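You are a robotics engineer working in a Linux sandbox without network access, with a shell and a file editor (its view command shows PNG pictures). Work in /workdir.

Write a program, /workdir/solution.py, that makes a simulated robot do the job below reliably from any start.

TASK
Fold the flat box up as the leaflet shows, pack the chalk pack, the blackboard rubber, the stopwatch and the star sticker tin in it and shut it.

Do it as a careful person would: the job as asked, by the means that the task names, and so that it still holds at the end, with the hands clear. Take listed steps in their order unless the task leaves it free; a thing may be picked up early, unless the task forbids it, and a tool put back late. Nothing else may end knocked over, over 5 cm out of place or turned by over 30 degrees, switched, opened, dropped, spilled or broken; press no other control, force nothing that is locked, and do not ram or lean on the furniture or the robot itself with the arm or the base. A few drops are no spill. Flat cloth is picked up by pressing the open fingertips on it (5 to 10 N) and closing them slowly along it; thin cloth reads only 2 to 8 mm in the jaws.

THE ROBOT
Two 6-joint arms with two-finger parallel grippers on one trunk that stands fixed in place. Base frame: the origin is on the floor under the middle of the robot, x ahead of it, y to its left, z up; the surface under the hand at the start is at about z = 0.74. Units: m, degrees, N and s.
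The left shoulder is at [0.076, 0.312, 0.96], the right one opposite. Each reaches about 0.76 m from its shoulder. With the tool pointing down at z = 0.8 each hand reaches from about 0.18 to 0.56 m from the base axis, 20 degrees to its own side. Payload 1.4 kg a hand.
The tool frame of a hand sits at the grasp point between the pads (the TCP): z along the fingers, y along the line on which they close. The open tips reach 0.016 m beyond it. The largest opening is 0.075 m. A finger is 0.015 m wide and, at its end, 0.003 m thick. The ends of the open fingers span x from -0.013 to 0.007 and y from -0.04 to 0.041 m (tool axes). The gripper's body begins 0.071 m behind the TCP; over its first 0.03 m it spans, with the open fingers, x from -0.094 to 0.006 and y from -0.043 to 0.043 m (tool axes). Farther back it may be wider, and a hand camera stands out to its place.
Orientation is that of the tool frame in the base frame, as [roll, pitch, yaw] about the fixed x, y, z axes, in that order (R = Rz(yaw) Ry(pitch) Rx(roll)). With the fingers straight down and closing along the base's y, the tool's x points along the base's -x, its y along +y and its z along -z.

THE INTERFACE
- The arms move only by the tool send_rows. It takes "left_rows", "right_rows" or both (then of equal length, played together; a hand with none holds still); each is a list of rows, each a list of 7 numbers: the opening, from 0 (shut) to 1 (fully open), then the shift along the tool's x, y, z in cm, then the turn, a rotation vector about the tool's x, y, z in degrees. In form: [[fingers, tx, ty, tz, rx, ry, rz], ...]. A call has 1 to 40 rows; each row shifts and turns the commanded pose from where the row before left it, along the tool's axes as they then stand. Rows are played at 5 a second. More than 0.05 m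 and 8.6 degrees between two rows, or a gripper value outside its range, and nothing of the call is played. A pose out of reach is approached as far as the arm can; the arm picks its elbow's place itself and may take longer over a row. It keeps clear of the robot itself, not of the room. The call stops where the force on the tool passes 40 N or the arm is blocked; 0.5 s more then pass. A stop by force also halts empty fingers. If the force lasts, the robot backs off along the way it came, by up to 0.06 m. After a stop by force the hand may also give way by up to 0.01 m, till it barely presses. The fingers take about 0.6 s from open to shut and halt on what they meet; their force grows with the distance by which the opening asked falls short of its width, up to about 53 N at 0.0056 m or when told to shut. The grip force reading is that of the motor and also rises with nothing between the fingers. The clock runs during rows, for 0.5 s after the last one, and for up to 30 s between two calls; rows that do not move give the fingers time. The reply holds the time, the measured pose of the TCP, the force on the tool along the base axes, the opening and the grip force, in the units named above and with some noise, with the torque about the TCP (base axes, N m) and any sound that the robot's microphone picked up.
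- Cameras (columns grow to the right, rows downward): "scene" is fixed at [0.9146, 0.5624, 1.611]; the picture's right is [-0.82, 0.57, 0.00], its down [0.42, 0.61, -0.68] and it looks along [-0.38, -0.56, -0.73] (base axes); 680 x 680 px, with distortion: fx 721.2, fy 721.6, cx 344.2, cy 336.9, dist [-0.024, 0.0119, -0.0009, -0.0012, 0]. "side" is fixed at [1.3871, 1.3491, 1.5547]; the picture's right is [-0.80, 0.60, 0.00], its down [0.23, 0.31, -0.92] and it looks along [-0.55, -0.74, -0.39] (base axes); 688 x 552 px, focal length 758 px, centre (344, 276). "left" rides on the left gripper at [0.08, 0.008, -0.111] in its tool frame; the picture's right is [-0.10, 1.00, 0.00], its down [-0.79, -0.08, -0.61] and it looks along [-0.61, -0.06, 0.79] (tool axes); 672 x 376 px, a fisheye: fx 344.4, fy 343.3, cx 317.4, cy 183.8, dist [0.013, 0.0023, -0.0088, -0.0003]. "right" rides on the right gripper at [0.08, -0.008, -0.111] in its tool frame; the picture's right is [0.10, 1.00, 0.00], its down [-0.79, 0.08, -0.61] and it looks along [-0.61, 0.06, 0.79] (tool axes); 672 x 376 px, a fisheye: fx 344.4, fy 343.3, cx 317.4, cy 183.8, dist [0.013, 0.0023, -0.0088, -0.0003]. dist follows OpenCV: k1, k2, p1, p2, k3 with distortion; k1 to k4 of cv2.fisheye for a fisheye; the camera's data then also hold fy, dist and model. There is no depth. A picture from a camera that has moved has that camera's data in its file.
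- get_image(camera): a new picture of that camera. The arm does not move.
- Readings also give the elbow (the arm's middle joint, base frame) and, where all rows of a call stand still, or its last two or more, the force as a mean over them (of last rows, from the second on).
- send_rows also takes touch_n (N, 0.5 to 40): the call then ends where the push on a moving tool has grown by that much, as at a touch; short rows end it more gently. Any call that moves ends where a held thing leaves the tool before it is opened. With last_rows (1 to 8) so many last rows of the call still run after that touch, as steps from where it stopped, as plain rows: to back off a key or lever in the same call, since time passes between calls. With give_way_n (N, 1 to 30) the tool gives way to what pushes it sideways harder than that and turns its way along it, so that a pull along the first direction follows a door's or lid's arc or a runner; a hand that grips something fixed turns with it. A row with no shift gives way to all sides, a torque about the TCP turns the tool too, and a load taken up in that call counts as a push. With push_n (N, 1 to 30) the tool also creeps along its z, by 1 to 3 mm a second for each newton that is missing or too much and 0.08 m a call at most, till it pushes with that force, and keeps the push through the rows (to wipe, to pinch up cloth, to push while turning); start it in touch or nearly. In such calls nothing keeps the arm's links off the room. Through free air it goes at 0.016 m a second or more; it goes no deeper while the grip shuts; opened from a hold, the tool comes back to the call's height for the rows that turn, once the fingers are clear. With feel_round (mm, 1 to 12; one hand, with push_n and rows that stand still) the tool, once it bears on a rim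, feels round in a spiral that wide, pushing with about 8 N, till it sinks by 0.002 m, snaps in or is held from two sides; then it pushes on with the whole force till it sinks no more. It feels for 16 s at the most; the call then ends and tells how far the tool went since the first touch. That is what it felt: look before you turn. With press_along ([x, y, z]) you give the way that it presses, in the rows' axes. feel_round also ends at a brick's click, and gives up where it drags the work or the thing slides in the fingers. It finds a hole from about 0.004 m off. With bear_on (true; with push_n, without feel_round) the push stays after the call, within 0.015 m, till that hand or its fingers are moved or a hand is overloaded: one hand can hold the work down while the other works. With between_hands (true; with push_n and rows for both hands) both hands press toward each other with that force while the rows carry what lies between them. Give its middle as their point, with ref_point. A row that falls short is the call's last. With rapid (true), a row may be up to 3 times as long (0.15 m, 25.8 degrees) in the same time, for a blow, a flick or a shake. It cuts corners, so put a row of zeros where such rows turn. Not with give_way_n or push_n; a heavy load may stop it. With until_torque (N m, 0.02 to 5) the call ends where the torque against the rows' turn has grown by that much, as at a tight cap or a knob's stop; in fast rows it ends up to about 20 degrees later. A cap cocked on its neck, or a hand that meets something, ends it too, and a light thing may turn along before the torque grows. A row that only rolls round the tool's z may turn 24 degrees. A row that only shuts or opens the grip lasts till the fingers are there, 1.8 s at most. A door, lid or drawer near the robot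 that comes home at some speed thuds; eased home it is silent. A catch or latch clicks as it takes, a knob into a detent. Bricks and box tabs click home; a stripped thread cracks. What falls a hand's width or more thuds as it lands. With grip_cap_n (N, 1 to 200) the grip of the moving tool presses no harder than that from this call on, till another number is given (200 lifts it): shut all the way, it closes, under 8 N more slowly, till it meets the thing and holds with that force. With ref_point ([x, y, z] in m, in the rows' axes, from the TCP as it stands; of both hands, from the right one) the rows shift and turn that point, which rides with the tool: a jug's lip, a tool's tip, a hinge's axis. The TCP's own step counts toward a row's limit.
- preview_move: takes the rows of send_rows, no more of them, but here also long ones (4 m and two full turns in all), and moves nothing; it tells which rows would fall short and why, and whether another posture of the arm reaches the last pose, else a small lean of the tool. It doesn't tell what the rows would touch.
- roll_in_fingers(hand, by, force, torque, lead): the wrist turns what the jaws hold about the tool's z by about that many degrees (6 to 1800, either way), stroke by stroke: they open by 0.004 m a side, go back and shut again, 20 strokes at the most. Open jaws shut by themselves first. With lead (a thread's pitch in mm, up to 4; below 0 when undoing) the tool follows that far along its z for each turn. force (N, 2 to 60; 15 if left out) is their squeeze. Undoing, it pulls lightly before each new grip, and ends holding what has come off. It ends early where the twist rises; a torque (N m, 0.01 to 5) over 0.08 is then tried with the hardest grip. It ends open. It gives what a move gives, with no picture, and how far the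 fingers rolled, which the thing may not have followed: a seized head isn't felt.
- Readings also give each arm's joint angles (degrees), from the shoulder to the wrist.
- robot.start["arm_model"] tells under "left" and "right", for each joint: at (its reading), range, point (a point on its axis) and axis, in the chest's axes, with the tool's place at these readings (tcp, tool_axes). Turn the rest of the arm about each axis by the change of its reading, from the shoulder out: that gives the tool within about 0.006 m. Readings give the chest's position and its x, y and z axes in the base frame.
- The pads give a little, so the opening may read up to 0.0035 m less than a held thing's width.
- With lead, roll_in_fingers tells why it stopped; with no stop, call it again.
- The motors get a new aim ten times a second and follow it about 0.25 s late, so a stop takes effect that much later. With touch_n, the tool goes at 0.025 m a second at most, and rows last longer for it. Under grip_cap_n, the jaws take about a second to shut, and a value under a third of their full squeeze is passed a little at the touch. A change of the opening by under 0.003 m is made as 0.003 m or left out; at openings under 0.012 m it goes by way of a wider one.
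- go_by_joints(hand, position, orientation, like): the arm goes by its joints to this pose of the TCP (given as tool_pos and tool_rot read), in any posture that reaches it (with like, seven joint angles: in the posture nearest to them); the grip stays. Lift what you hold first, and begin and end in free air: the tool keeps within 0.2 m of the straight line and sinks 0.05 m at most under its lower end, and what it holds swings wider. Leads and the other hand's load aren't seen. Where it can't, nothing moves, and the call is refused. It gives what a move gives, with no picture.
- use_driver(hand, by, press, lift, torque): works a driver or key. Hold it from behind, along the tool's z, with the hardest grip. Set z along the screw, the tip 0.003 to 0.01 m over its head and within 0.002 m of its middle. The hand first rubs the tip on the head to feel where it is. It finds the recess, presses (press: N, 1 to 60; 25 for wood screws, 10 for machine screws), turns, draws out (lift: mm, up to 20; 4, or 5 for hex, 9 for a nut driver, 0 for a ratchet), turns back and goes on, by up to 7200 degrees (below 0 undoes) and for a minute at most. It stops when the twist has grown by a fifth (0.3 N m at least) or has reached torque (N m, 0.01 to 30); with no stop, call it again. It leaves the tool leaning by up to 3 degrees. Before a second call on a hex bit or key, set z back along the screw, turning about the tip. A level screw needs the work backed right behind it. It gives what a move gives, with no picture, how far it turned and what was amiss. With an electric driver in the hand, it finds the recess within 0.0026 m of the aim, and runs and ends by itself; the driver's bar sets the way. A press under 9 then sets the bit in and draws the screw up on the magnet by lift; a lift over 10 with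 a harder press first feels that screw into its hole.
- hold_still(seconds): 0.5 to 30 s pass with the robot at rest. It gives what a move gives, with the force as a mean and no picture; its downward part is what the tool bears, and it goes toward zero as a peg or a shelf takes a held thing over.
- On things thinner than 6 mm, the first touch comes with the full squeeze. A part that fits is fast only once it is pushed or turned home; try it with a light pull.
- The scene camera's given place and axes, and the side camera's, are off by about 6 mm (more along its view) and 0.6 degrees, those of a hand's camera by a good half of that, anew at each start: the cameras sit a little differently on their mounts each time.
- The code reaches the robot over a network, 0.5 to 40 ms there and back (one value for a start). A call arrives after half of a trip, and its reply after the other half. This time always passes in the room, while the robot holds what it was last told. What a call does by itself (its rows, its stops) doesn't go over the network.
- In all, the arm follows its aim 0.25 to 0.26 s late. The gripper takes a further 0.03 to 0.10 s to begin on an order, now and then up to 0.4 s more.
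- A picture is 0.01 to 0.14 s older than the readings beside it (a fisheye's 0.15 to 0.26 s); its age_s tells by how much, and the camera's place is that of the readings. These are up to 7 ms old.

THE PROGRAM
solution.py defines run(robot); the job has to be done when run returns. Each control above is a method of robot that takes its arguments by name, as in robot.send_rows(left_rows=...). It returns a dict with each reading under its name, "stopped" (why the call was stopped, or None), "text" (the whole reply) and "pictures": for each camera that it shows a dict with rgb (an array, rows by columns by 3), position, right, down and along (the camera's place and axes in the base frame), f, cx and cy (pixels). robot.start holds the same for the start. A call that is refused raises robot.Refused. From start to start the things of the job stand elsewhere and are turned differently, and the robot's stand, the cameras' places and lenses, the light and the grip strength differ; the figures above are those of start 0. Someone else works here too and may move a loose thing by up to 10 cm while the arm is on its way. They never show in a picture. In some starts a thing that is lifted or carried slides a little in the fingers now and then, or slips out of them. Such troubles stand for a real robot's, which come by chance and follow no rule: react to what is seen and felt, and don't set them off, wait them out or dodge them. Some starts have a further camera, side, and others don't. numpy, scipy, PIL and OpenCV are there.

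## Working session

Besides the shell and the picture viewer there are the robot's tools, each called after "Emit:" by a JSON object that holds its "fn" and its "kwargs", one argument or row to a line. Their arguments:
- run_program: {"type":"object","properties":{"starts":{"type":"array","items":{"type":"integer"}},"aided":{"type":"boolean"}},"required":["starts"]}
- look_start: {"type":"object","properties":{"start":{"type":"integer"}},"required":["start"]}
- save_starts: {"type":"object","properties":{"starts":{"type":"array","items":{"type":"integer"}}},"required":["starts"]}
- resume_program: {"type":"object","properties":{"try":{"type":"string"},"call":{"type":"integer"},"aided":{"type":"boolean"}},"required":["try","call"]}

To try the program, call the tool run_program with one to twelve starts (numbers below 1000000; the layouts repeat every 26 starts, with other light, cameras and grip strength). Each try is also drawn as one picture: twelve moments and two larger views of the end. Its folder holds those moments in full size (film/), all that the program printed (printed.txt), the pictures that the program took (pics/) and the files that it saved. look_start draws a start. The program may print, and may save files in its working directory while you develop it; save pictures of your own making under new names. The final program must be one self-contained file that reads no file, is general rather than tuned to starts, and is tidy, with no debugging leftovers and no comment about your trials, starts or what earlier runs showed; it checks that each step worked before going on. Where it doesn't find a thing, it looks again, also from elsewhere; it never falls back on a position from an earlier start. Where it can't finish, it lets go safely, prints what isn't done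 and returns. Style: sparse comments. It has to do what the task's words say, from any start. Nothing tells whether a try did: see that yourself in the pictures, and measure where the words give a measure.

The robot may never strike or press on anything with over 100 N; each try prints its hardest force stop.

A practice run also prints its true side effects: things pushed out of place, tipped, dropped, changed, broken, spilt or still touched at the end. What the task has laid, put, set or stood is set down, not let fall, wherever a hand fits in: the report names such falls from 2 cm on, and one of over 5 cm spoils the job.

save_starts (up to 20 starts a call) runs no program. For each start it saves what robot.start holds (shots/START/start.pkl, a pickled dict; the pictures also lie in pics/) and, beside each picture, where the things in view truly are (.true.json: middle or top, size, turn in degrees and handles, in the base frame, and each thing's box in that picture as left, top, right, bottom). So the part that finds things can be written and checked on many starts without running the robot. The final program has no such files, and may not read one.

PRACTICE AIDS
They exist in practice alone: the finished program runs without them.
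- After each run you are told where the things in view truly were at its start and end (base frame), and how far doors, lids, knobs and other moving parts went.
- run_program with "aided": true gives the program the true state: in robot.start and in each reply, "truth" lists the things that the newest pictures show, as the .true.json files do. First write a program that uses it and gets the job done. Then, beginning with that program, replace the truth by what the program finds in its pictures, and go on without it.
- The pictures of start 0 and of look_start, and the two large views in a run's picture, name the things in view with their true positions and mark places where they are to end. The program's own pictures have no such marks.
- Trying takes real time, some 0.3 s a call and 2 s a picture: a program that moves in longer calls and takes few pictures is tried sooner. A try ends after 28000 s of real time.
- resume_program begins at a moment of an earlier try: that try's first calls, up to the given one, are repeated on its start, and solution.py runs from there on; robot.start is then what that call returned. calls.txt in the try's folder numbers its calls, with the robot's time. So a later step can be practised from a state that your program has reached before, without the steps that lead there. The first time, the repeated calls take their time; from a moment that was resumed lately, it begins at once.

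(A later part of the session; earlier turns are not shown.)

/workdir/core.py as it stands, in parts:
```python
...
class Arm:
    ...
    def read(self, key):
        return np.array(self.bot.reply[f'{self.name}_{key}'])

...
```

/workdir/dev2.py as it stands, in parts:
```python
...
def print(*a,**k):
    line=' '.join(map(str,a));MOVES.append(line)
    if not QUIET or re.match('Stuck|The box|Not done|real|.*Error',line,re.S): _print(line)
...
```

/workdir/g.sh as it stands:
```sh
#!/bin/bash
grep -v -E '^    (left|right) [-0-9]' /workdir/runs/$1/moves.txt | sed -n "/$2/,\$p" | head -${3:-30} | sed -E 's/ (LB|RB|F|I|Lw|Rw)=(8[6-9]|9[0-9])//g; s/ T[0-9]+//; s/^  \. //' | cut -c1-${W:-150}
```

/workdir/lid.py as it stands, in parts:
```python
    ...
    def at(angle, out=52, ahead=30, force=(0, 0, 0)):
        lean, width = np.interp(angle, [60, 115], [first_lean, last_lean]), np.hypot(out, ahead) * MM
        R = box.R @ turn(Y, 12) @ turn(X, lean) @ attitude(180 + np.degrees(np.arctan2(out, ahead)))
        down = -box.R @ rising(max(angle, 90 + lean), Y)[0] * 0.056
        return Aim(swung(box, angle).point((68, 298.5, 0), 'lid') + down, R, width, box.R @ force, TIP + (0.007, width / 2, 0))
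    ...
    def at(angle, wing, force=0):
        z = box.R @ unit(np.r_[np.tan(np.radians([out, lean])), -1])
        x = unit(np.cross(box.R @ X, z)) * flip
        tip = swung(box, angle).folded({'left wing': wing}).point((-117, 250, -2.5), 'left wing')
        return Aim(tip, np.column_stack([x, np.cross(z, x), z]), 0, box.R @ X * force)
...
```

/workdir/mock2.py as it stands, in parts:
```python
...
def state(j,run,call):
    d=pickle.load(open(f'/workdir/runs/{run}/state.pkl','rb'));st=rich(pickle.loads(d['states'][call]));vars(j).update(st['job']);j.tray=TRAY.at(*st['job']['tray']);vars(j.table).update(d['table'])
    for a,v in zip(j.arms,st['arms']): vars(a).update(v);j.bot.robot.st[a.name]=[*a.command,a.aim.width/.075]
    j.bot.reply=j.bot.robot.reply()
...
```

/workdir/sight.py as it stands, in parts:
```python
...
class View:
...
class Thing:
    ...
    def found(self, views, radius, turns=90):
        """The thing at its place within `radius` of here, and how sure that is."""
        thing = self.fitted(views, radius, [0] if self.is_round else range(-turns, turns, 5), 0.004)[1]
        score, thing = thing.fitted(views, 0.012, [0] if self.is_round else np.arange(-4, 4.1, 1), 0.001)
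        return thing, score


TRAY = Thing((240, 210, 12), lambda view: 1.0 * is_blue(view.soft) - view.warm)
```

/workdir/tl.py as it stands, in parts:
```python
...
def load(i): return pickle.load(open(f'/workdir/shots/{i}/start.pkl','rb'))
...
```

View /workdir/v/a.png

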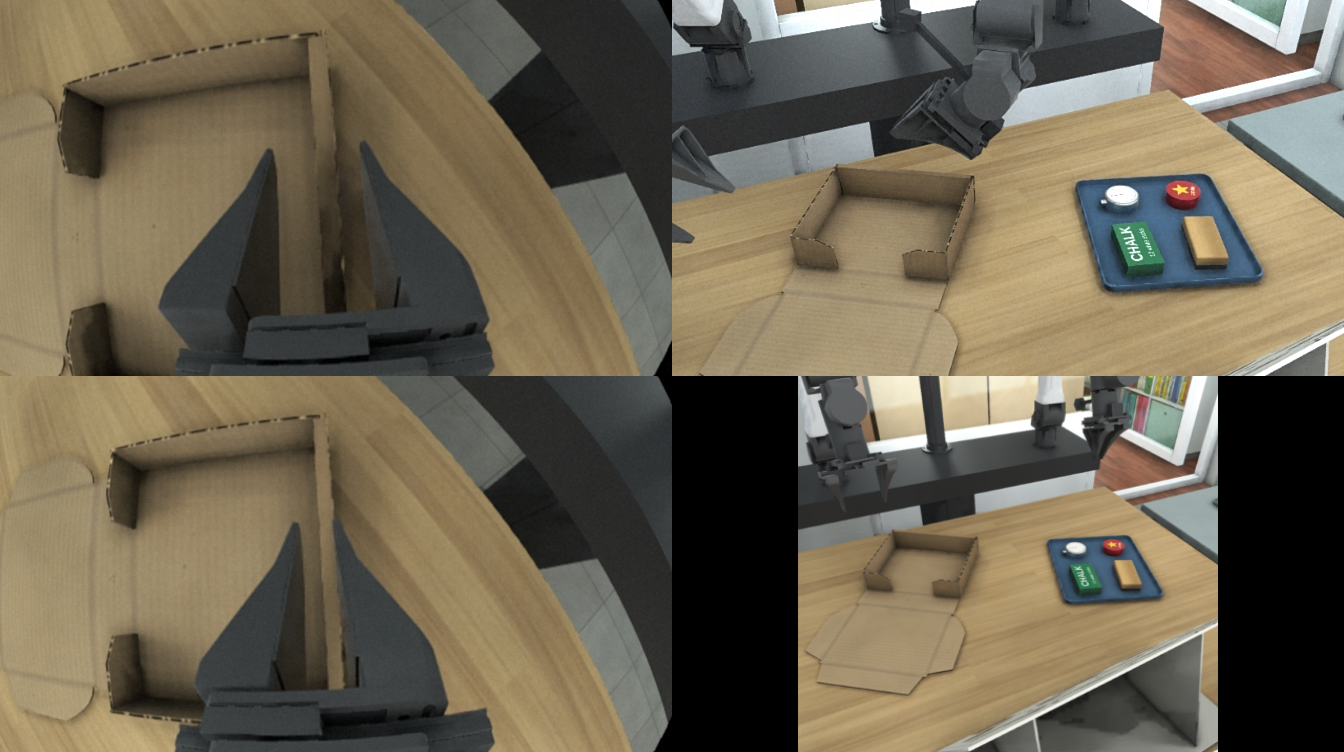

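```bash
cd /workdir && sed -n '/locking the front wall at/,$p' runs/086_start46/moves.txt | grep -E 'click|look|STOP' | cut -c1-210 | head -20; for s in 48 35 31 26 32; do echo == $s; sed -n '/locking the front wall at/,/back wall at/p' runs/086_start$s/moves.txt | grep -E 'click|look|^    [a-z]{3} ' | grep -v -E '^    (left|right)' | cut -c1-190 | head -12; done
```

```text
  . #594 d(8,5)-1 F=89 I=87 T71 |l (-41,-87,1) F(0,-2,0) w17 |r (34,3,6) F(-1,0,3) w0 STOP 4 (left hand): the held thing left the tool; 
  . #616 d(7,3)-0 |l (-40,-92,2) F(1,-6,0) w13 |r (87,-80,53) F(-1,0,15) w0 heard: click, click
  look v3 s0.72 (385,-135,-142) #625 t1025 d(6,4)-1 Ls=89/90 Rs=91/90 LF=75/90 RF=86/90 F=92/89 I=72/90
  look v3 s0.70 (386,-133,-142) #713 t1120 d(7,4)-1 Ls=90/90? Rs=90/90 LF=72/90? RF=82/90 F=90/89 I=72/90
  look v3 s0.69 (387,-133,-141) #796 t1202 d(6,3)-1 Ls=89/90 Rs=91/90 LF=72/90 RF=74/90 F=91/90 I=72/90
  look v3 s0.70 (388,-133,-141) #879 t1284 d(6,1)-1 Ls=89/90 Rs=91/90 LF=80/90 RF=75/90 F=90/90 I=73/90
== 48
  look v2 s0.80 (403,-154,-143) #573 t1018 d(-13,3)+1
  . #641 d(-13,2)+1 RB=89 |l (-40,-92,3) F(1,-3,2) w13 |r (84,-83,51) F(1,1,18) w0 heard: click, click
  look v4 s0.67 (404,-155,-143) #659 t1119 d(-12,3)+1 Ls=89/90 Rs=90/90 LF=77/90 RF=77/90 F=91/89 I=72/90
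  look v5 s0.66 (405,-155,-143) #755 t1239 d(-13,4)+1 Ls=89/90 Rs=90/90 LF=77/90 RF=77/90 F=91/90 I=71/90
  look v5 s0.72 (406,-155,-143) #853 t1364 d(-13,3)+1 Ls=90/90? Rs=90/90 LF=78/90 RF=76/90 F=91/90 I=68/90
  look v4 s0.68 (407,-155,-143) #945 t1467 d(-13,3)+1 Ls=89/90? Rs=91/90 LF=89/90 RF=91/90 F=91/90 I=90/90
== 35
  . #509 d(-17,-3)+2 RB=86 |l (-45,-91,2) F(3,-7,1) w12 |r (83,-83,55) F(3,3,17) w0 heard: click, click
  look v4 s0.70 (386,-130,-152) #527 t907 d(-15,-2)+1 Ls=89/90 Rs=89/90 LF=77/90 RF=78/90 RB=90/86 F=81/89 I=74/90
  look v3 s0.75 (385,-130,-152) #540 t931 d(-16,-2)+1 LF=76/90 RF=78/90 F=81/89 I=76/90
  look v3 s0.73 (387,-126,-151) #623 t1005 d(-15,-2)+1 Ls=89/90 Rs=89/90 LF=79/90 RF=72/90 F=91/89 I=73/90
  look v4 s0.75 (389,-124,-151) #715 t1111 d(-15,-1)+1 Ls=89/90? Rs=89/90 LF=90/90 RF=89/90 F=90/89 I=90/90
== 31
  look v2 s0.78 (400,-138,-132) #759 t1347 d(-6,10)+0
  . #809 d(-6,13)-0 |l (-41,-82,2) F(0,4,1) w9 |r (69,26,1) F(1,-2,20) w0 heard: click, click
  look v4 s0.68 (400,-141,-132) #827 t1427 d(-9,11)+0 Ls=90/90 Rs=91/90 LF=90/90? RF=90/90? F=90/90 I=91/90
== 26
  look v2 s0.83 (388,-137,-143) #463 t859 d(-8,5)+1
  . #531 d(-7,2)+1 |l (-41,-92,2) F(0,-4,2) w12 |r (86,-83,51) F(1,1,18) w0 heard: click, click
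  look v5 s0.75 (387,-137,-143) #555 t972 d(-8,4)+1 Ls=90/90 Rs=90/90 LF=78/90 RF=79/90? F=91/89 I=72/90
  look v5 s0.71 (387,-135,-142) #653 t1101 d(-9,5)+1 Ls=89/90? Rs=90/90 LF=89/90 RF=89/90 F=91/89 I=89/90
== 32
  look v2 s0.84 (386,-137,-143) #565 t1007 d(-2,-9)+1
  . #635 d(-3,-9)+1 |l (-41,-93,3) F(1,-6,1) w12 |r (85,-83,52) F(0,1,18) w0 heard: click, click
  look v3 s0.76 (386,-138,-142) #644 t1081 d(-3,-7)+1 Ls=90/90 Rs=91/90 LF=90/90 RF=90/90 F=90/89 I=90/90
```

```bash
cd /workdir && cat sight.py
```

```text
# ---------------------------------------------------------------- seeing the box

HALF_OUTLINES = {
    'side': [(150.8, -83), (150.8, 83)],
    'front ear': [(149.5, -84), (149, -125), (139, -142), (104.5, -142), (104.5, -86)],
    'back ear': [(104.5, 86), (104.5, 138.5), (140, 138.5), (149, 122), (149.5, 84)],
    'wing': [(99, 142), (117.5, 154), (137.8, 186), (137.8, 274), (99, 289)],
    'front': [(102, -88), (102, -135)],
    'inner': [(98.5, -143), (96.5, -190.5), (75, -190.5), (39, -193), (0, -190.5)],
    'back': [(102, 88), (102, 135)],
    'tuck': [(92, 300), (82, 338.5), (0, 338.5)],
}
NAMES = list(PANELS)
EXTENTS = np.array([PANELS[name][3] for name in NAMES], float)


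def _edges():
    """Short pieces of the blank's cut edges and creases: panel, the panel hinged there, middle, way along, way out."""
    lines = [('base', 'base', (s * 41, -79.5), (s * 72, -79.5)) for s in (-1, 1)]
    for name, (parent, out, distance, (x0, x1, y0, y1)) in PANELS.items():
        if parent:
            ends = [(out[0] * distance, y) for y in (y0, y1)] if out[0] else [(x, out[1] * distance) for x in (x0, x1)]
            lines.append((parent, name, *ends))
    for part, half in HALF_OUTLINES.items():
        for s, side in ((-1, 'left'), (1, 'right')):
            name = part if part in PANELS else f'{side} {part}'
            lines += [(name, None, (s * a[0], a[1]), (s * b[0], b[1])) for a, b in zip(half, half[1:])]
    pieces = []
    for name, hinged, a, b in lines:
        a, b = np.array([*a, MID]), np.array([*b, MID])
        n = max(1, round(np.linalg.norm(b - a) / 14))
        out = np.cross(unit(b - a), Z)
        out *= np.sign(out[:2] @ (a[:2] - EXTENTS[NAMES.index(name)].reshape(2, 2).mean(1))) * (hinged is None)
        pieces += [(NAMES.index(name), NAMES.index(hinged or name), a + (b - a) * (i + 0.5) / n, unit(b - a), out)
                   for i in range(n)]
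    beside_slots = [piece[2][1] == -86.5 and 32 < abs(piece[2][0]) < 80 for piece in pieces]
    return (np.array(column)[~np.array(beside_slots)] for column in zip(*pieces))


OWNER, HINGED, SPOTS, TANGENTS, OUTWARD = _edges()
IS_CUT = OUTWARD.any(1)
PITCH = 0.5  # mm between the samples of a profile across an edge


def panel_frames(box):
    return tuple(np.array(part) for part in zip(*(box.frame(name) for name in NAMES)))


def family(name):
    return [name] + [kin for child in NAMES if PANELS[child][0] == name for kin in family(child)]


def belongs(names):
    return np.isin(OWNER, [NAMES.index(name) for name in names])


def edge_points(box, names=NAMES):
    R, t = panel_frames(box)
    return (np.einsum('nij,nj->ni', R[OWNER], SPOTS * MM) + t[OWNER])[belongs(names)]


def sample(image, uv):
    flat = np.clip(uv, -9, 9999).reshape(-1, uv.shape[-2], 2).astype(np.float32)
    values = cv2.remap(image, flat, None, cv2.INTER_LINEAR, borderValue=(np.nan,) * 3)
    return values.reshape(uv.shape[:-1] + image.shape[2:])


def credit(strength):
    """How much an edge response of about 1 or more speaks for an edge there; nothing where the view is blocked."""
    return np.nan_to_num(strength / (1 + np.abs(strength)) - 0.4)


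class View:
    def __init__(self, picture):
        self.lens = picture
        self.pose = camera_pose(picture)
        self.rgb = picture['rgb'].astype(np.float32)
        self.soft = cv2.GaussianBlur(self.rgb, (0, 0), 1.5)
        self.warm = self.soft[..., 0] > 1.15 * self.soft[..., 2] + 5
        size, self.play = (11, 0.5) if picture.get('model') == 'fisheye' else (5, 0.06)
        self.foreign = cv2.morphologyEx((~self.warm).astype(np.uint8), cv2.MORPH_OPEN, np.ones((size, size)))
        self.near_card = cv2.dilate(1 - self.foreign, np.ones((7, 7))).astype(np.float32)
        self.tone = self.card_tone = self.tone_without(self.foreign)

    def tone_without(self, mask):
        tone = np.log(self.rgb + 10)
        tone[cv2.dilate(mask, np.ones((5, 5))) > 0] = np.nan
        return tone

    def hidden_by(self, balls, radii):
        """Take only these balls to block the view, and whatever else isn't card or wood to lie behind the box."""
        offsets, mask = (balls - self.pose[0]) @ self.pose[1], np.zeros_like(self.foreign)
        sizes = 1.1 * self.lens['f'] * np.arcsin(np.minimum(radii / np.linalg.norm(offsets, axis=1), 1))
        for uv, size in zip(self.project(balls)[offsets[:, 2] > 0], sizes[offsets[:, 2] > 0]):
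            cv2.circle(mask, uv.astype(int).tolist(), int(size), 1, -1)
        self.tone = self.tone_without(self.foreign * mask)
        return self

    def turned(self, w):
        view = copy.copy(self)
        view.pose = self.pose[0], spin(w) @ self.pose[1]
        return view

    def project(self, points, pose=None):
        position, axes = pose or self.pose
        x, y, z = np.moveaxis((points - position) @ axes, -1, 0)
        k = [*self.lens.get('dist', ()), 0, 0, 0, 0, 0]
        if self.lens.get('model') == 'fisheye':
            r = np.hypot(x, y) + 1e-12
            a = np.minimum(np.arctan2(r, z), 1.5)
            gain = a * np.polyval([k[3], k[2], k[1], k[0], 1], a * a) / r
            u, v = x * gain, y * gain
        else:
            x, y = np.clip(np.array([x, y]) / np.maximum(z, 1e-3), -1.2, 1.2)
            r = x * x + y * y
            gain = np.polyval([k[4], k[1], k[0], 1], r)
            u = x * gain + 2 * k[2] * x * y + k[3] * (r + 2 * x * x)
            v = y * gain + k[2] * (r + 2 * y * y) + 2 * k[3] * x * y
        return np.stack([self.lens['cx'] + self.lens['f'] * u, self.lens['cy'] + self.lens.get('fy', self.lens['f']) * v], -1)

    def shows(self, points):
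        uv = self.project(points)
        return ((uv > 4) & (uv < np.array(self.rgb.shape[1::-1]) - 5)).all(-1)


class Edges:
    """The pieces of edge that a view should show of a box, with what the picture holds across each of them."""

    def __init__(self, view, box, chosen=True, in_picture=True):
        self.view = view
        R, t = panel_frames(box)
        eye = np.einsum('nij,ni->nj', R, view.pose[0] - t) / MM
        sight = unit(eye[OWNER] - SPOTS)
        spots = SPOTS + Z * (MID * np.sign(sight[:, 2]) * ((sight * OUTWARD).sum(1) < 0.15))[:, None]
        points = np.einsum('nij,nj->ni', R[OWNER], spots * MM) + t[OWNER]
        near = np.einsum('kij,nki->nkj', R, points[:, None] - t) / MM
        share = (MID - near[..., 2]) / (eye[:, 2] - near[..., 2] + 1e-9)
        hit = (near + share[..., None] * (eye - near))[..., :2]
        hidden = ((hit > EXTENTS[:, ::2] + 1) & (hit < EXTENTS[:, 1::2] - 1)).all(-1) & (share > 0.008)
        slant = np.linalg.norm(np.cross(sight, TANGENTS), axis=1)
        is_line = ~IS_CUT & (np.einsum('ni,ni->n', R[OWNER, :, 2], R[HINGED, :, 2]) > 0.85)
        shown = ~hidden.any(1) & (slant > 0.35) & ~(is_line & (np.abs(sight[:, 2]) < 0.4 * slant))
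        self.index = np.flatnonzero(chosen & shown & (view.shows(points) | (not in_picture)))
        self.spots, self.points, self.owner = spots[self.index], points[self.index], OWNER[self.index]
        self.tangents = np.einsum('nij,nj->ni', R[self.owner], TANGENTS[self.index])
        self.is_line = is_line[self.index]
        self.is_face = ((sight * OUTWARD).sum(1) > 0.35)[self.index]
        self.uv = view.project(self.points)
        self.along = view.project(self.points + self.tangents * MM) - self.uv
        self.normal = unit(self.along[:, ::-1] * [1, -1])
        across = unit(np.cross(self.tangents, self.points - view.pose[0]))
        self.scale = np.abs(((view.project(self.points + across * MM) - self.uv) * self.normal).sum(1))

    def strength(self, reach):
        """Edge response up to `reach` mm to either side: a dark band for an open crease, else flutes or a change of colour."""
        n = round(reach / PITCH)
        if not len(self.index):
            return np.zeros((0, 2 * n + 1))
        across = np.arange(-n - 18, n + 19)[:, None, None] * PITCH * (self.normal * self.scale[:, None])[:, None, None]
        uv = self.uv[:, None, None] + across + np.linspace(-6, 6, 7)[:, None] * self.along[:, None, None]
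        strips = sample(self.view.tone, np.swapaxes(uv, 1, 2))
        profile, ripple = strips.mean(1), strips.mean(3).std(1)

        def blur(values, mm, order=0):
            return ndimage.gaussian_filter1d(values, mm / PITCH, 1, order, truncate=2.3)

        band = (blur(profile, 4) - blur(profile, 2)).mean(2) / 0.008
        change = blur(np.sqrt((blur(profile, 1.1, 1) ** 2).mean(2)), 1.2) / 0.007
        flutes = np.maximum(blur(ripple, 1.3) - blur(ripple, 4), 0) / 0.006
        change = np.where(self.is_face[:, None], 0.8 * blur(change, 1) + flutes, change)
        near_card = sample(self.view.near_card, uv[:, :, 3])
        return (np.where(self.is_line[:, None], band, change) * near_card)[:, 18:-18]

    def shares(self):
        """Pieces that fall on one another in the picture share what it shows there."""
        apart = self.uv[:, None] - self.uv
        across = np.abs((apart * self.normal).sum(-1)) < 3 * self.scale
        along = np.abs((apart * self.along).sum(-1)) < 7 * (self.along ** 2).sum(1)
        return 1 / (across & along & (np.abs(self.normal @ self.normal.T) > 0.95)).sum(0).clip(1)

    def match(self, reach):
        strength = self.strength(reach)
        self.seen = np.isfinite(strength).mean(1) > 0.6
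        strength = np.nan_to_num(strength)
        rows, n = np.arange(len(strength)), strength.shape[1] // 2
        best = (strength * (1 - 0.4 * np.linspace(-1, 1, 2 * n + 1) ** 2))[:, 1:-1].argmax(1) + 1
        a, b, c = (strength[rows, best + i] for i in (-1, 0, 1))
        self.offset = (best - n + np.clip(0.5 * (a - c) / np.minimum(a - 2 * b + c, -1e-6), -2, 2)) * PITCH
        self.found = self.seen & (b > 0.7) & (np.abs(self.offset) < reach - PITCH)
        self.weight = self.found * self.shares() * np.minimum(b / 2, 1) / np.hypot(0.8, 0.4 / self.scale)
        return self

    def shifts(self, points=None, pose=None):
        uv = self.view.project(self.points if points is None else points, pose)
        return ((uv - self.uv) * self.normal).sum(1) / self.scale

    def misses(self, points=None, pose=None):
        return (self.shifts(points, pose) - self.offset) * self.weight

    def carried(self, frames):
        R, t = frames
        return np.einsum('nij,nj->ni', R[self.owner], self.spots * MM) + t[self.owner]


def table_grid(corner, shape, cell, height=TABLE):
    i, j = np.mgrid[:shape[0], :shape[1]]
    return np.stack([corner[0] + i * cell, corner[1] + j * cell, np.full(shape, height)], -1)


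def search(view, box, radius, yaws, cell=0.002):
    """Slide and turn the box's low edges over the picture as it lies on the table; gives the best place."""
    n, border = round(radius / cell), round(0.42 / cell)
    corner = box.origin[:2] - (n + border) * cell
    image = sample(view.card_tone, view.project(table_grid(corner, (2 * (n + border) + 1,) * 2, cell, TABLE + 0.003)))
    blocked = cv2.dilate(np.isnan(image[..., 0]).astype(np.uint8), np.ones((7, 7))) > 0
    image = np.nan_to_num(image)
    i, j = np.mgrid[-6:7, -6:7] * cell / MM
    maps = {}
    for k in range(18):
        c, s = heading(10 * k)[:2]
        across, window = j * c - i * s, np.exp(-0.5 * ((i * c + j * s) / 5) ** 2)
        narrow, wide, fine = (w / w.sum() for w in (window * np.exp(-0.5 * (across / mm) ** 2) for mm in (2.3, 4.6, 1.6)))
        band = cv2.filter2D(image.mean(2), -1, wide - narrow) / 0.008
        change = np.sqrt((cv2.filter2D(image, -1, fine * across / 1.6 ** 2) ** 2).mean(2)) / 0.012
        for is_line, strength in ((True, band), (False, change)):
            maps[k, is_line] = cv2.blur(np.where(blocked, 0, credit(strength) + 0.2 * is_line), (2, 2)).astype(np.float32)
    best = -np.inf, box
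    eye = view.pose[0]
    for yaw in yaws:
        turned = box.at(box.origin, box.yaw + yaw)
        edges = Edges(view, turned, in_picture=False)
        ends = np.array([edges.points, edges.points + edges.tangents * MM])
        ends = eye + (ends - eye) * ((eye[2] - TABLE - 0.003) / (eye[2] - ends[..., 2:]))
        bins = np.rint(np.degrees(np.arctan2(*(ends[1] - ends[0]).T[1::-1])) / 10).astype(int) % 18
        cells = np.rint((ends[0, :, :2] - box.origin[:2]) / cell).astype(int)
        low = (edges.points[:, 2] < TABLE + 0.06) & (np.abs(cells) < border).all(1)
        total = np.zeros((2 * n + 1,) * 2, np.float32)
        for (a, b), k, is_line in zip(cells[low] + border, bins[low], edges.is_line[low]):
            total += maps[k, is_line][a:a + 2 * n + 1, b:b + 2 * n + 1]
        if total.max() > best[0]:
            shift = (np.array(np.unravel_index(total.argmax(), total.shape)) - n) * cell
            best = total.max(), box.at(box.origin + [*shift, 0], turned.yaw)
    return best


def soften(misses, scale):
    return np.sign(misses) * scale * np.sqrt(np.log1p((misses / scale) ** 2))


def shifted(box, d):
    """The box moved by mm along the table and turned by degrees."""
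    return box.at(box.origin + [d[0] * MM, d[1] * MM, 0], box.yaw + d[2])


def best_shift(views, box, chosen, reach=60):
    grid = np.mgrid[-30:31:2, -30:31:2, -9:9.1:1].reshape(3, -1).T
    total = -((grid / [12, 12, 4]) ** 2).sum(1)
    for view in views:
        edges = Edges(view, box, chosen)
        credits = ndimage.maximum_filter1d(credit(edges.strength(reach)), 3, 1)
        credits[:, [0, -1]] = 0
        slopes = np.array([edges.shifts(edges.carried(panel_frames(shifted(box, d)))) for d in np.eye(3)])
        for row, slope in zip(credits, slopes.T):
            total += row.take(np.rint((grid @ slope + reach) / PITCH).astype(int), mode='clip')
    return shifted(box, grid[total.argmax()])


def evidence(views, box, chosen=True):
    edges = [Edges(view, box, chosen) for view in views]
    return sum(credit(e.strength(1)).max(1, initial=-1) @ e.shares() for e in edges)


def best_angle(views, box, name, doubt, chosen):
    """The fold's likeliest angle, and by how much rival angles leave it in doubt."""
    angles = box.angles[name] + np.arange(-2 * doubt, 2 * doubt + 1, 1.5 if name in ('back', 'lid') else 2.5)
    angles = angles[(angles > (-65 if 'ear' in name else -6)) & (angles < {'inner': 100, 'back': 92, 'lid': 94}.get(name, 125))]
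    scores = [evidence(views, box.folded({name: angle}), chosen) for angle in angles] - 0.4 * ((angles - box.angles[name]) / doubt) ** 2
    best = angles[scores.argmax()]
    return box.folded({name: best}), np.sqrt(np.average((angles - best) ** 2, weights=np.exp(1.5 * (scores - scores.max()))))


def refine(views, box, doubts, chosen):
    """Fit the box's place and folds to the nearest edges, with a little play in each camera's aim."""
    prior = np.r_[20, 20, 6, list(doubts.values()), np.repeat([view.play for view in views], 3)]
    first = 3 + len(doubts)

    def model(d):
        return shifted(box, d).folded({name: box.angles[name] + change for name, change in zip(doubts, d[3:])})

    def aimed(d):
        return [view.turned(np.radians(w)) for view, w in zip(views, d[first:].reshape(-1, 3))]

    def misses(d):
        frames = panel_frames(model(d))
        return np.concatenate([soften(e.misses(e.carried(frames), view.pose), reach / 3) / 2
                               for e, view in zip(edges, aimed(d))] + [d / prior])

    d = np.zeros(len(prior))
    for reach in (7, 4, 3):
        edges = [Edges(view, model(d), chosen).match(reach) for view in aimed(d)]
        fit = least_squares(misses, d, xtol=1e-3, ftol=1e-3, max_nfev=8)
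        d = fit.x
    spread = np.sqrt(np.diag(np.linalg.inv(fit.jac.T @ fit.jac)))
    share = sum(e.found.sum() for e in edges) / (20 + sum(e.seen.sum() for e in edges))
    return aimed(d), model(d), share, {'place': spread[:2].max(), **dict(zip(doubts, spread[3:]))}


def track(views, box, doubts):
    """Fit the box to the views; `doubts` has the degrees by which folds may be off.

    Gives the box, the evidence for it, the share of its edges that were found, and how far off each fold may still be.
    """
    def settled(names):
        return ~belongs([kin for name in names for kin in family(name)])

    unsure, rivals = [name for name in NAMES if name in doubts], {}
    box = best_shift(views, box, settled(unsure))
    aimed, box = refine(views, box, {}, settled(unsure))[:2]
    for i, name in enumerate(unsure):
        box, rivals[name] = best_angle(aimed, box, name, doubts[name], settled(unsure[i + 1:]))
    aimed, box, share, spread = refine(views, box, {name: doubts.get(name, 2) for name in NAMES if box.angles[name] and name != 'top'}, True)
    return box, evidence(aimed, box), share, {**spread, **{name: max(spread.get(name, 0), rivals[name]) for name in unsure}}


# ---------------------------------------------------------------- calibration

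SCENE_DOUBT = np.array([0.008] * 3 + [0.011] * 3)
HAND_DOUBT = np.array([0.015] * 3 + [0.07] * 3)
ARM_DOUBT = np.array([0.03] * 6 + [0.004] * 3 + [0.006] * 3 + [1e-4, 0.001, 0.002, 0.01, 0.03, 0.01])
FINGERTIPS = np.array([[7, -38.5, 11.5], [7, 38.5, 11.5]]) * MM


def resect(view, box, doubt, reaches):
    """Move the camera till the flat blank's edges fit; gives the number found and the pose's covariance."""
    position, axes = view.pose
    d = np.zeros(6)

    def pose(d):
        return position + d[:3], spin(d[3:]) @ axes

    for reach in reaches:
        edges = Edges(view, box).match(reach)
        fit = least_squares(lambda d: np.r_[soften(edges.misses(pose=pose(d)), reach / 3) / 2, d / doubt], d,
                            x_scale=0.01, max_nfev=12)
        d = fit.x
        view.pose = pose(d)
    return edges, np.linalg.inv(fit.jac.T @ fit.jac)


class Fix:
    """Where a picture puts its camera relative to the flat blank."""

    def __init__(self, view, box):
        self.view, self.given = view, view.pose
        box = search(view, box, 0.05, np.arange(-9, 10, 1.5))[1]
        (position, axes), points, fits = view.pose, Edges(view, box).points, []
        pivot = points.sum(0) / max(len(points), 1)
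        for zoom, *tilt in product((1, 0.92, 1.08), (0, -0.07, 0.07), (0, -0.07, 0.07)):
            Q = spin([*tilt, 0])
            view.pose = pivot + zoom * Q @ (position - pivot), Q @ axes
            edges, covariance = resect(view, box, HAND_DOUBT, (12, 9, 6, 4, 3))
            fits.append((evidence([view], box), edges, covariance, view.pose))
            if edges.found.sum() > 0.87 * edges.seen.sum():
                break
        _, edges, self.covariance, view.pose = max(fits, key=lambda fit: fit[0])
        self.good = edges.found.sum() > max(30, 0.6 * edges.seen.sum())
        self.position, self.axes = box.R.T @ (view.pose[0] - box.origin), box.R.T @ view.pose[1]

    def errors(self, box, pose, doubt):
        turned = unspin(pose[1] @ (box.R @ self.axes).T)
        root = np.linalg.cholesky(self.covariance + np.diag(doubt ** 2))
        return np.linalg.solve(root, np.r_[pose[0] - box.origin - box.R @ self.position, turned])


def find_fingertips(views, guesses):
    """The open fingers stay put in a hand camera's pictures while the bright table changes behind them."""
    image = cv2.GaussianBlur(np.percentile([view.rgb[..., 0] for view in views], 70, 0), (0, 0), 0.7)
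    found = []
    for corner in guesses.astype(int) - [30, 32]:
        patch = cv2.resize(image[corner[1]:corner[1] + 70, corner[0]:corner[0] + 60], None, fx=4, fy=4)
        labels = ndimage.label(patch < (np.median(patch[:32]) + np.percentile(patch[-40:], 10)) / 2)[0]
        rows, columns = np.nonzero(labels == np.bincount(labels[-4:].ravel(), minlength=2)[1:].argmax() + 1)
        if not len(rows) or rows.min() < 32:
            return None
        found.append(corner + [columns[rows < rows.min() + 8].mean() / 4 - 0.375, rows.min() / 4 - 0.5])
    return np.array(found)


def calibrate(box, scene, fixes):
    """Find the arms' errors and the blank's true place together; `fixes` has each arm's joint angles and fix per picture."""
    tips = {}
    for arm, own in fixes.items():
        views = [fix.view for _, fix in own]
        tips[arm] = find_fingertips(views, views[0].project(FINGERTIPS, arm.mounted(np.zeros(18))))

    def misses(x):
        place = shifted(box, x[:3])
        out = [scene.errors(place, scene.given, SCENE_DOUBT)]
        for (arm, own), errors in zip(fixes.items(), x[3:].reshape(2, 18) * ARM_DOUBT):
            poses = zip(*arm.camera(np.array([q for q, _ in own]), errors))
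            out += [soften(fix.errors(place, pose, np.array([0.001] * 3 + [0.004] * 3)), 2)
                    for (_, fix), pose in zip(own, poses) if fix.good]
            if tips[arm] is not None:
                out.append(soften((own[0][1].view.project(FINGERTIPS, arm.mounted(errors)) - tips[arm]).ravel() / 0.7, 3))
        return np.concatenate(out + [x[3:]])

    fit = least_squares(misses, np.zeros(39), ftol=1e-4, max_nfev=40)
    for arm, errors in zip(fixes, fit.x[3:].reshape(2, 18) * ARM_DOUBT):
        arm.errors = errors
    return shifted(box, fit.x[:3])


# ---------------------------------------------------------------- the table and what stands on it


def is_blue(rgb):
    return (rgb[..., 2] > 1.45 * rgb[..., 0]) & (rgb[..., 2] > rgb[..., 1]) & (rgb[..., 2] > 35)


class Table:
    """The top as the pictures show it. What lies beyond its far part, the leaflet above all, counts as tall."""

    CELL, CORNER = 0.005, np.array([0, -0.9])

    def __init__(self, views, box, tray):
        grid = table_grid(self.CORNER, (220, 360), self.CELL)
        votes = np.zeros(grid.shape[:2])
        for view in views:
            red = view.soft[..., 0]
            wood = red > 1.35 * view.soft[..., 2]
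            top = wood & (red > 0.62 * np.percentile(red * wood, 90)) | is_blue(view.soft)
            vote = (2.0 * top - (~top & (view.soft.max(2) > 90))).astype(np.float32)
            votes += np.nan_to_num(sample(vote, view.project(grid))) * (unit(view.pose[0] - grid)[..., 2] > 0.4)
        blank = (np.abs(box.local(grid)[..., :2] - [0, 73]) < [160, 275]).all(-1)
        labels = ndimage.label(ndimage.binary_opening((votes > 0) | blank | (tray.distance(grid) < 0.015), iterations=3))[0]
        top = ndimage.binary_fill_holes(labels == np.bincount(labels.ravel(), minlength=2)[1:].argmax() + 1)
        bare = ndimage.binary_opening(top & ~blank, iterations=2) | (np.linalg.norm(grid - box.origin, axis=-1) < 0.08)
        hull = cv2.convexHull(np.argwhere(bare)[:, ::-1].astype(np.int32))
        hull = cv2.fillConvexPoly(np.zeros(top.shape, np.uint8), hull, 1)
        self.inset = (ndimage.distance_transform_edt(hull) - ndimage.distance_transform_edt(1 - hull)) * self.CELL
        far = (np.hypot(grid[..., 0], grid[..., 1]) > 0.62) & (grid[..., 0] > 0.5 + 0.2 * grid[..., 1])
        self.clearance = ndimage.distance_transform_edt(top | ~far) * self.CELL

    def _read(self, chart, points):
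        cells = (points[..., :2] - self.CORNER).reshape(-1, 2).T / self.CELL
        return ndimage.map_coordinates(chart, cells, order=1, mode='nearest').reshape(points.shape[:-1])

    def support(self, points):
        return self._read(self.inset, points)

    def distance(self, points):
        clearance = self._read(self.clearance, points)
        return clearance + 0.25 * (points[..., 2] - TABLE) * np.minimum(clearance / 0.02, 1)


class Thing:
    """An upright block or disc, known by its colour. `origin` is the middle of its underside."""

    def __init__(self, size, colour, is_round=False, colour_from=0):
        self.size, self.colour, self.is_round, self.colour_from = np.array(size, float), colour, is_round, colour_from
        self.origin, self.yaw = TABLE * Z, 0

    def at(self, origin, yaw):
        thing = copy.copy(self)
        thing.origin, thing.yaw = np.array(origin, float), yaw
        return thing

    def point(self, p):
        return self.origin + np.asarray(p, float) @ turn(Z, self.yaw).T * MM

    def outline(self, bottom=0):
        ring = np.array([heading(a)[:2] for a in range(0, 360, 15)])
        if not self.is_round:
            ring /= np.abs(ring).max(1, keepdims=True)
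        return self.point([(*(self.size[:2] / 2 * spot), z) for spot in ring for z in (bottom, self.size[2])])

    def distance(self, points):
        p = np.abs((points - self.origin) @ turn(Z, self.yaw) / MM - Z * self.size[2] / 2)
        if self.is_round:
            p = np.stack([np.hypot(p[..., 0], p[..., 1]), 0 * p[..., 0], p[..., 2]], -1)
        return np.linalg.norm(np.maximum(p - self.size / 2, 0), axis=-1) * MM

    def fitted(self, views, radius, yaws, cell):
        """Where its silhouette best covers its colour, and how well: up to 1, for each view that shows it whole."""
        n, half = round(radius / cell), round((np.hypot(*self.size[:2]) / 2 + 40) * MM / cell)
        height = self.origin[2] + self.size[2] * MM
        grid = table_grid(self.origin[:2] - (n + half) * cell, (2 * (n + half) + 1,) * 2, cell, height)
        charts = [np.nan_to_num(sample(self.colour(view).astype(np.float32), view.project(grid))) for view in views]
        best = -np.inf, self
        for yaw in yaws:
            points, total = self.at(self.origin, self.yaw + yaw).outline(self.colour_from), 0
            for view, chart in zip(views, charts):
                eye = view.pose[0]
                shadow = eye + (points - eye) * ((eye[2] - height) / (eye[2] - points[:, 2:]))
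                hull = cv2.convexHull(np.rint(16 * ((shadow - self.origin)[:, 1::-1] / cell + half)).astype(np.int32))
                shape = cv2.fillConvexPoly(np.zeros((2 * half + 1,) * 2, np.float32), hull, 1, shift=4)
                rim = shape - cv2.GaussianBlur(shape, (0, 0), 0.008 / cell)
                total = total + cv2.matchTemplate(chart, rim / np.abs(rim).sum(), cv2.TM_CCORR)
            if total.max() > best[0]:
                shift = (np.array(np.unravel_index(total.argmax(), total.shape)) - n) * cell
                best = total.max(), self.at(self.origin + [*shift, 0], self.yaw + yaw)
        return best

    def found(self, views, radius, turns=90):
        """The thing at its place within `radius` of here, and how sure that is."""
        thing = self.fitted(views, radius, [0] if self.is_round else range(-turns, turns, 5), 0.004)[1]
        score, thing = thing.fitted(views, 0.012, [0] if self.is_round else np.arange(-4, 4.1, 1), 0.001)
        return thing, score


TRAY = Thing((240, 210, 12), lambda view: 1.0 * is_blue(view.soft) - view.warm)
```

```bash
cd /workdir && grep -n -E 'tray' runs/086_start35/moves.txt | cut -c1-150; W=150 ./g.sh 086_start35 'Stuck' 44; cat runs/086_start35/printed.txt | tail -12 | cut -c1-250
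```

```text
29:    tray 21 67 40 -57
478:    tray 12 -37 28 75
496:    tray 23 5 1 27
510:    tray 32 35 11 27
524:    tray 32 35 11 27
538:    tray 32 35 11 27
552:    tray 23 5 1 27
562:Not done: putting the tray back.
Stuck at: folding up the back wall. Not done: folding its lid, packing it, shutting it.
#910 d(-15,3)+1 |l (-339,-294,206) F(-1,3,1) w24
#912 d(-15,3)+1 |r (92,39,204) F(-2,2,1) w75
    star sticker tin 0.65
    stopwatch 0.80
    blackboard rubber 0.72
    chalk pack 0.77
    tray 12 -37 28 75
#915 d(-15,3)+1 |r (-289,-92,62) F(5,0,0) w26
#920 d(-15,3)+1 |r (-288,-100,22) F(9,-1,1) w26
#922 d(-15,3)+1 |r (-285,-102,6) F(0,-1,8) w26
#924 d(-15,3)+1 |r (-286,-101,8) F(10,-1,2) w2
#926 d(-15,3)+1 |r (-278,-96,8) F(-2,-2,3) w2
#928 d(-15,3)+1 |r (-239,-76,8) F(-9,1,0) w2
#930 d(-15,3)+1 |r (-209,-52,6) F(0,-1,4) w3
#932 d(-15,3)+1 |r (-190,-18,5) F(8,-6,3) w3
#934 d(-15,3)+1 |r (-189,1,5) F(2,-2,7) w3
#936 d(-15,3)+1 |r (-189,2,4) F(11,-9,5) w3
#938 d(-15,3)+1 |r (-181,23,50) F(-2,0,0) w24
#940 d(-15,3)+1 |l (-339,-295,205) F(-1,2,0) w24
#942 d(-15,3)+1 |r (92,39,204) F(-4,3,3) w24
    star sticker tin 0.64
    stopwatch 0.80
    blackboard rubber 0.70
    chalk pack 0.75
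    tray 23 5 1 27
#945 d(-15,3)+1 |l (-310,-111,59) F(3,-8,1) w27
#950 d(-15,3)+1 |l (-309,-115,24) F(1,2,2) w27
#952 d(-15,3)+1 |l (-307,-122,1) F(-1,5,6) w27
#954 d(-15,3)+1 |l (-306,-120,2) F(1,-2,2) w0
    the fingers are empty
#956 d(-15,3)+1 |l (-295,-128,42) F(-3,7,-1) w13
#958 d(-15,3)+1 |l (-296,-126,112) F(1,-1,-2) w13
#960 d(-15,3)+1 |l (-339,-294,205) F(-2,5,2) w13
#962 d(-15,3)+1 |r (93,38,204) F(-3,1,2) w24
    star sticker tin 0.65
    stopwatch 0.80
    blackboard rubber 0.70
    chalk pack 0.74
    tray 32 35 11 27
#965 d(-15,3)+1 |l (-281,-130,61) F(1,-4,0) w26
#970 d(-15,3)+1 |l (-282,-133,26) F(2,1,1) w26
#972 d(-15,3)+1 |l (-282,-138,9) F(0,0,7) w26
#974 d(-15,3)+1 |l (-282,-137,10) F(-1,2,4) w0
Stuck at: folding up the back wall. Not done: folding its lid, packing it, shutting it.
Not done: putting the tray back.
real s 2684 cpu 192 s lb:d rfe:c lfe:! fw:!! bw:cccc!!!ssssss
```

View /workdir/runs/086_start35/film.png

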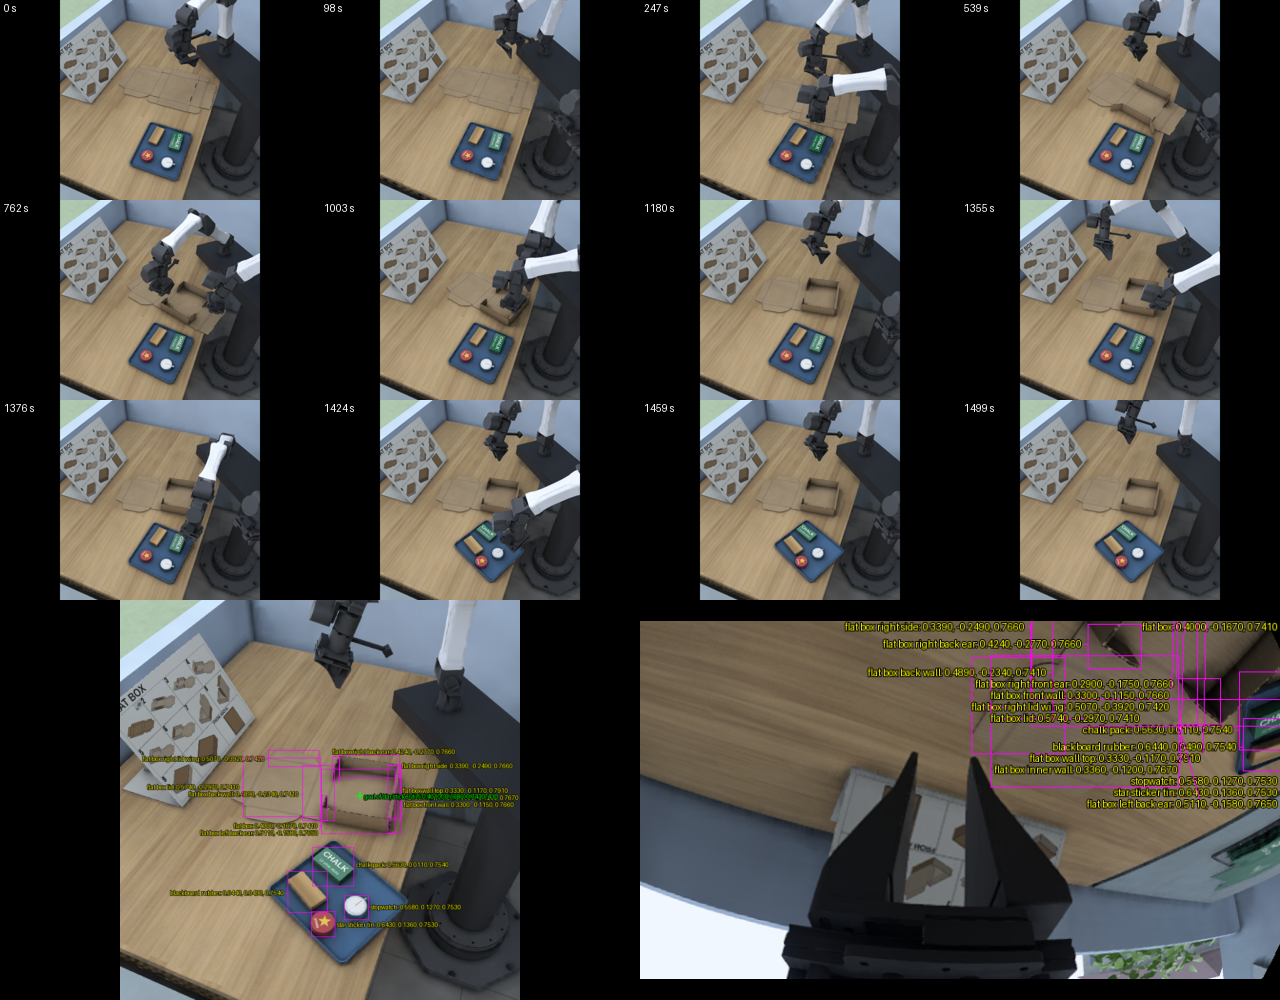

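```bash
cd /workdir && sed -n '18,48p' runs/086_start35/moves.txt | cut -c1-120; cat > tr.py <<'E'
import sys,glob,json,pickle
exec(''.join(open(f'/workdir/{f}.py').read() for f in('core','plan','sight')))
run=sys.argv[1];d=pickle.load(open(f'runs/{run}/state.pkl','rb'));ims=[]
for f in sorted(glob.glob(f'runs/{run}/pics/*_scene.png'),key=lambda f:int(f.split('/')[-1].split('_')[0])):
    n=int(f.split('/')[-1].split('_')[0])
    if not eval(sys.argv[2]): continue
    p=json.load(open(f[:-3]+'json'));p['rgb']=cv2.imread(f)[...,::-1];v=View(p);v.pose=d['scene']
    t,s=TRAY.at((.55,.1,.74),0).found([v],.3);t2,s2=t.at(t.origin,t.yaw+90).found([v],.05,20)
    print(n,(t.origin[:2]*1000).round(),t.yaw,round(s,2),'flip',round(s2,2))
E
python tr.py 086_start35 'n<200 or n>930'
```

```text
  . #71 d(5,6)-1 |r (17,146,106) F(3,-5,1) w75
  . #75 d(5,6)-1 |r (-90,-168,195) F(-3,2,1) w75
  . #79 d(5,6)-1 |r (-138,141,117) F(5,-5,0) w75
  . #83 d(5,6)-1 |r (31,23,204) F(-4,2,1) w75
survey (354,-249,226) #84 t171 d(-15,5)+1
  . #86 d(-15,5)+1 |l (-383,-355,204) F(-2,3,0) w75
  . #88 d(-15,5)+1 |r (11,22,202) F(3,-3,0) w75
    star sticker tin 0.64
    stopwatch 0.79
    blackboard rubber 0.71
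    chalk pack 0.79
    tray 21 67 40 -57
  . #91 d(-15,5)+1 |r (-313,67,61) F(11,-5,1) w26
  . #96 d(-15,5)+1 |r (-318,64,24) F(8,-4,1) w26
  . #98 d(-15,5)+1 |r (-317,62,3) F(2,-1,5) w26
  . #100 d(-15,5)+1 |r (-318,61,5) F(2,-1,4) w2
  . #102 d(-15,5)+1 |r (-316,59,5) F(-6,5,2) w3
  . #104 d(-15,5)+1 |r (-319,48,16) F(-4,1,0) w0 STOP 4 (right hand): the held thing left the tool;
    stopped in row 4 (right hand): the held thing left the tool; the commanded pose is now the measured one
  . #106 d(-15,5)+1 |r (-292,37,48) F(-7,3,-1) w13
  . #108 d(-15,5)+1 |r (-293,36,114) F(1,0,-2) w13
  . #110 d(-15,5)+1 |l (-384,-355,204) F(1,-1,1) w75
  . #112 d(-15,5)+1 |r (8,24,204) F(-5,2,1) w13
    star sticker tin 0.64
    stopwatch 0.80
    blackboard rubber 0.71
    chalk pack 0.80
lifting the blank at (354,-249,226)
    right 20 18 1
    right 18 18 0
    right 20 17 0
0 [606.  61.] 45.0 0.69 flip 0.33
5 [606.  61.] 45.0 0.69 flip 0.34
102 [605.  62.] 45.0 0.69 flip 0.33
107 [606.  61.] 45.0 0.69 flip 0.33
110 [606.  61.] 45.0 0.69 flip 0.34
132 [609.  69.] 38.0 0.69 flip 0.34
153 [609.  69.] 38.0 0.69 flip 0.34
183 [608.  69.] 38.0 0.68 flip 0.34
937 [609.  69.] 38.0 0.69 flip 0.34
946 [609.  69.] 38.0 0.69 flip 0.34
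951 [609.  69.] 38.0 0.69 flip 0.34
954 [609.  69.] 38.0 0.63 flip 0.34
981 [578.  71.] -71.0 0.64 flip 0.31
984 [578.  71.] -71.0 0.54 flip 0.29
1001 [578.  71.] -71.0 0.64 flip 0.31
1004 [578.  71.] -71.0 0.5 flip 0.3
1021 [578.  71.] -71.0 0.64 flip 0.3
1024 [578.  71.] -71.0 0.5 flip 0.3
1041 [578.  71.] -71.0 0.64 flip 0.31
1044 [578.  71.] -71.0 0.5 flip 0.3
1061 [578.  71.] -71.0 0.63 flip 0.31
1064 [578.  71.] -71.0 0.54 flip 0.29
```

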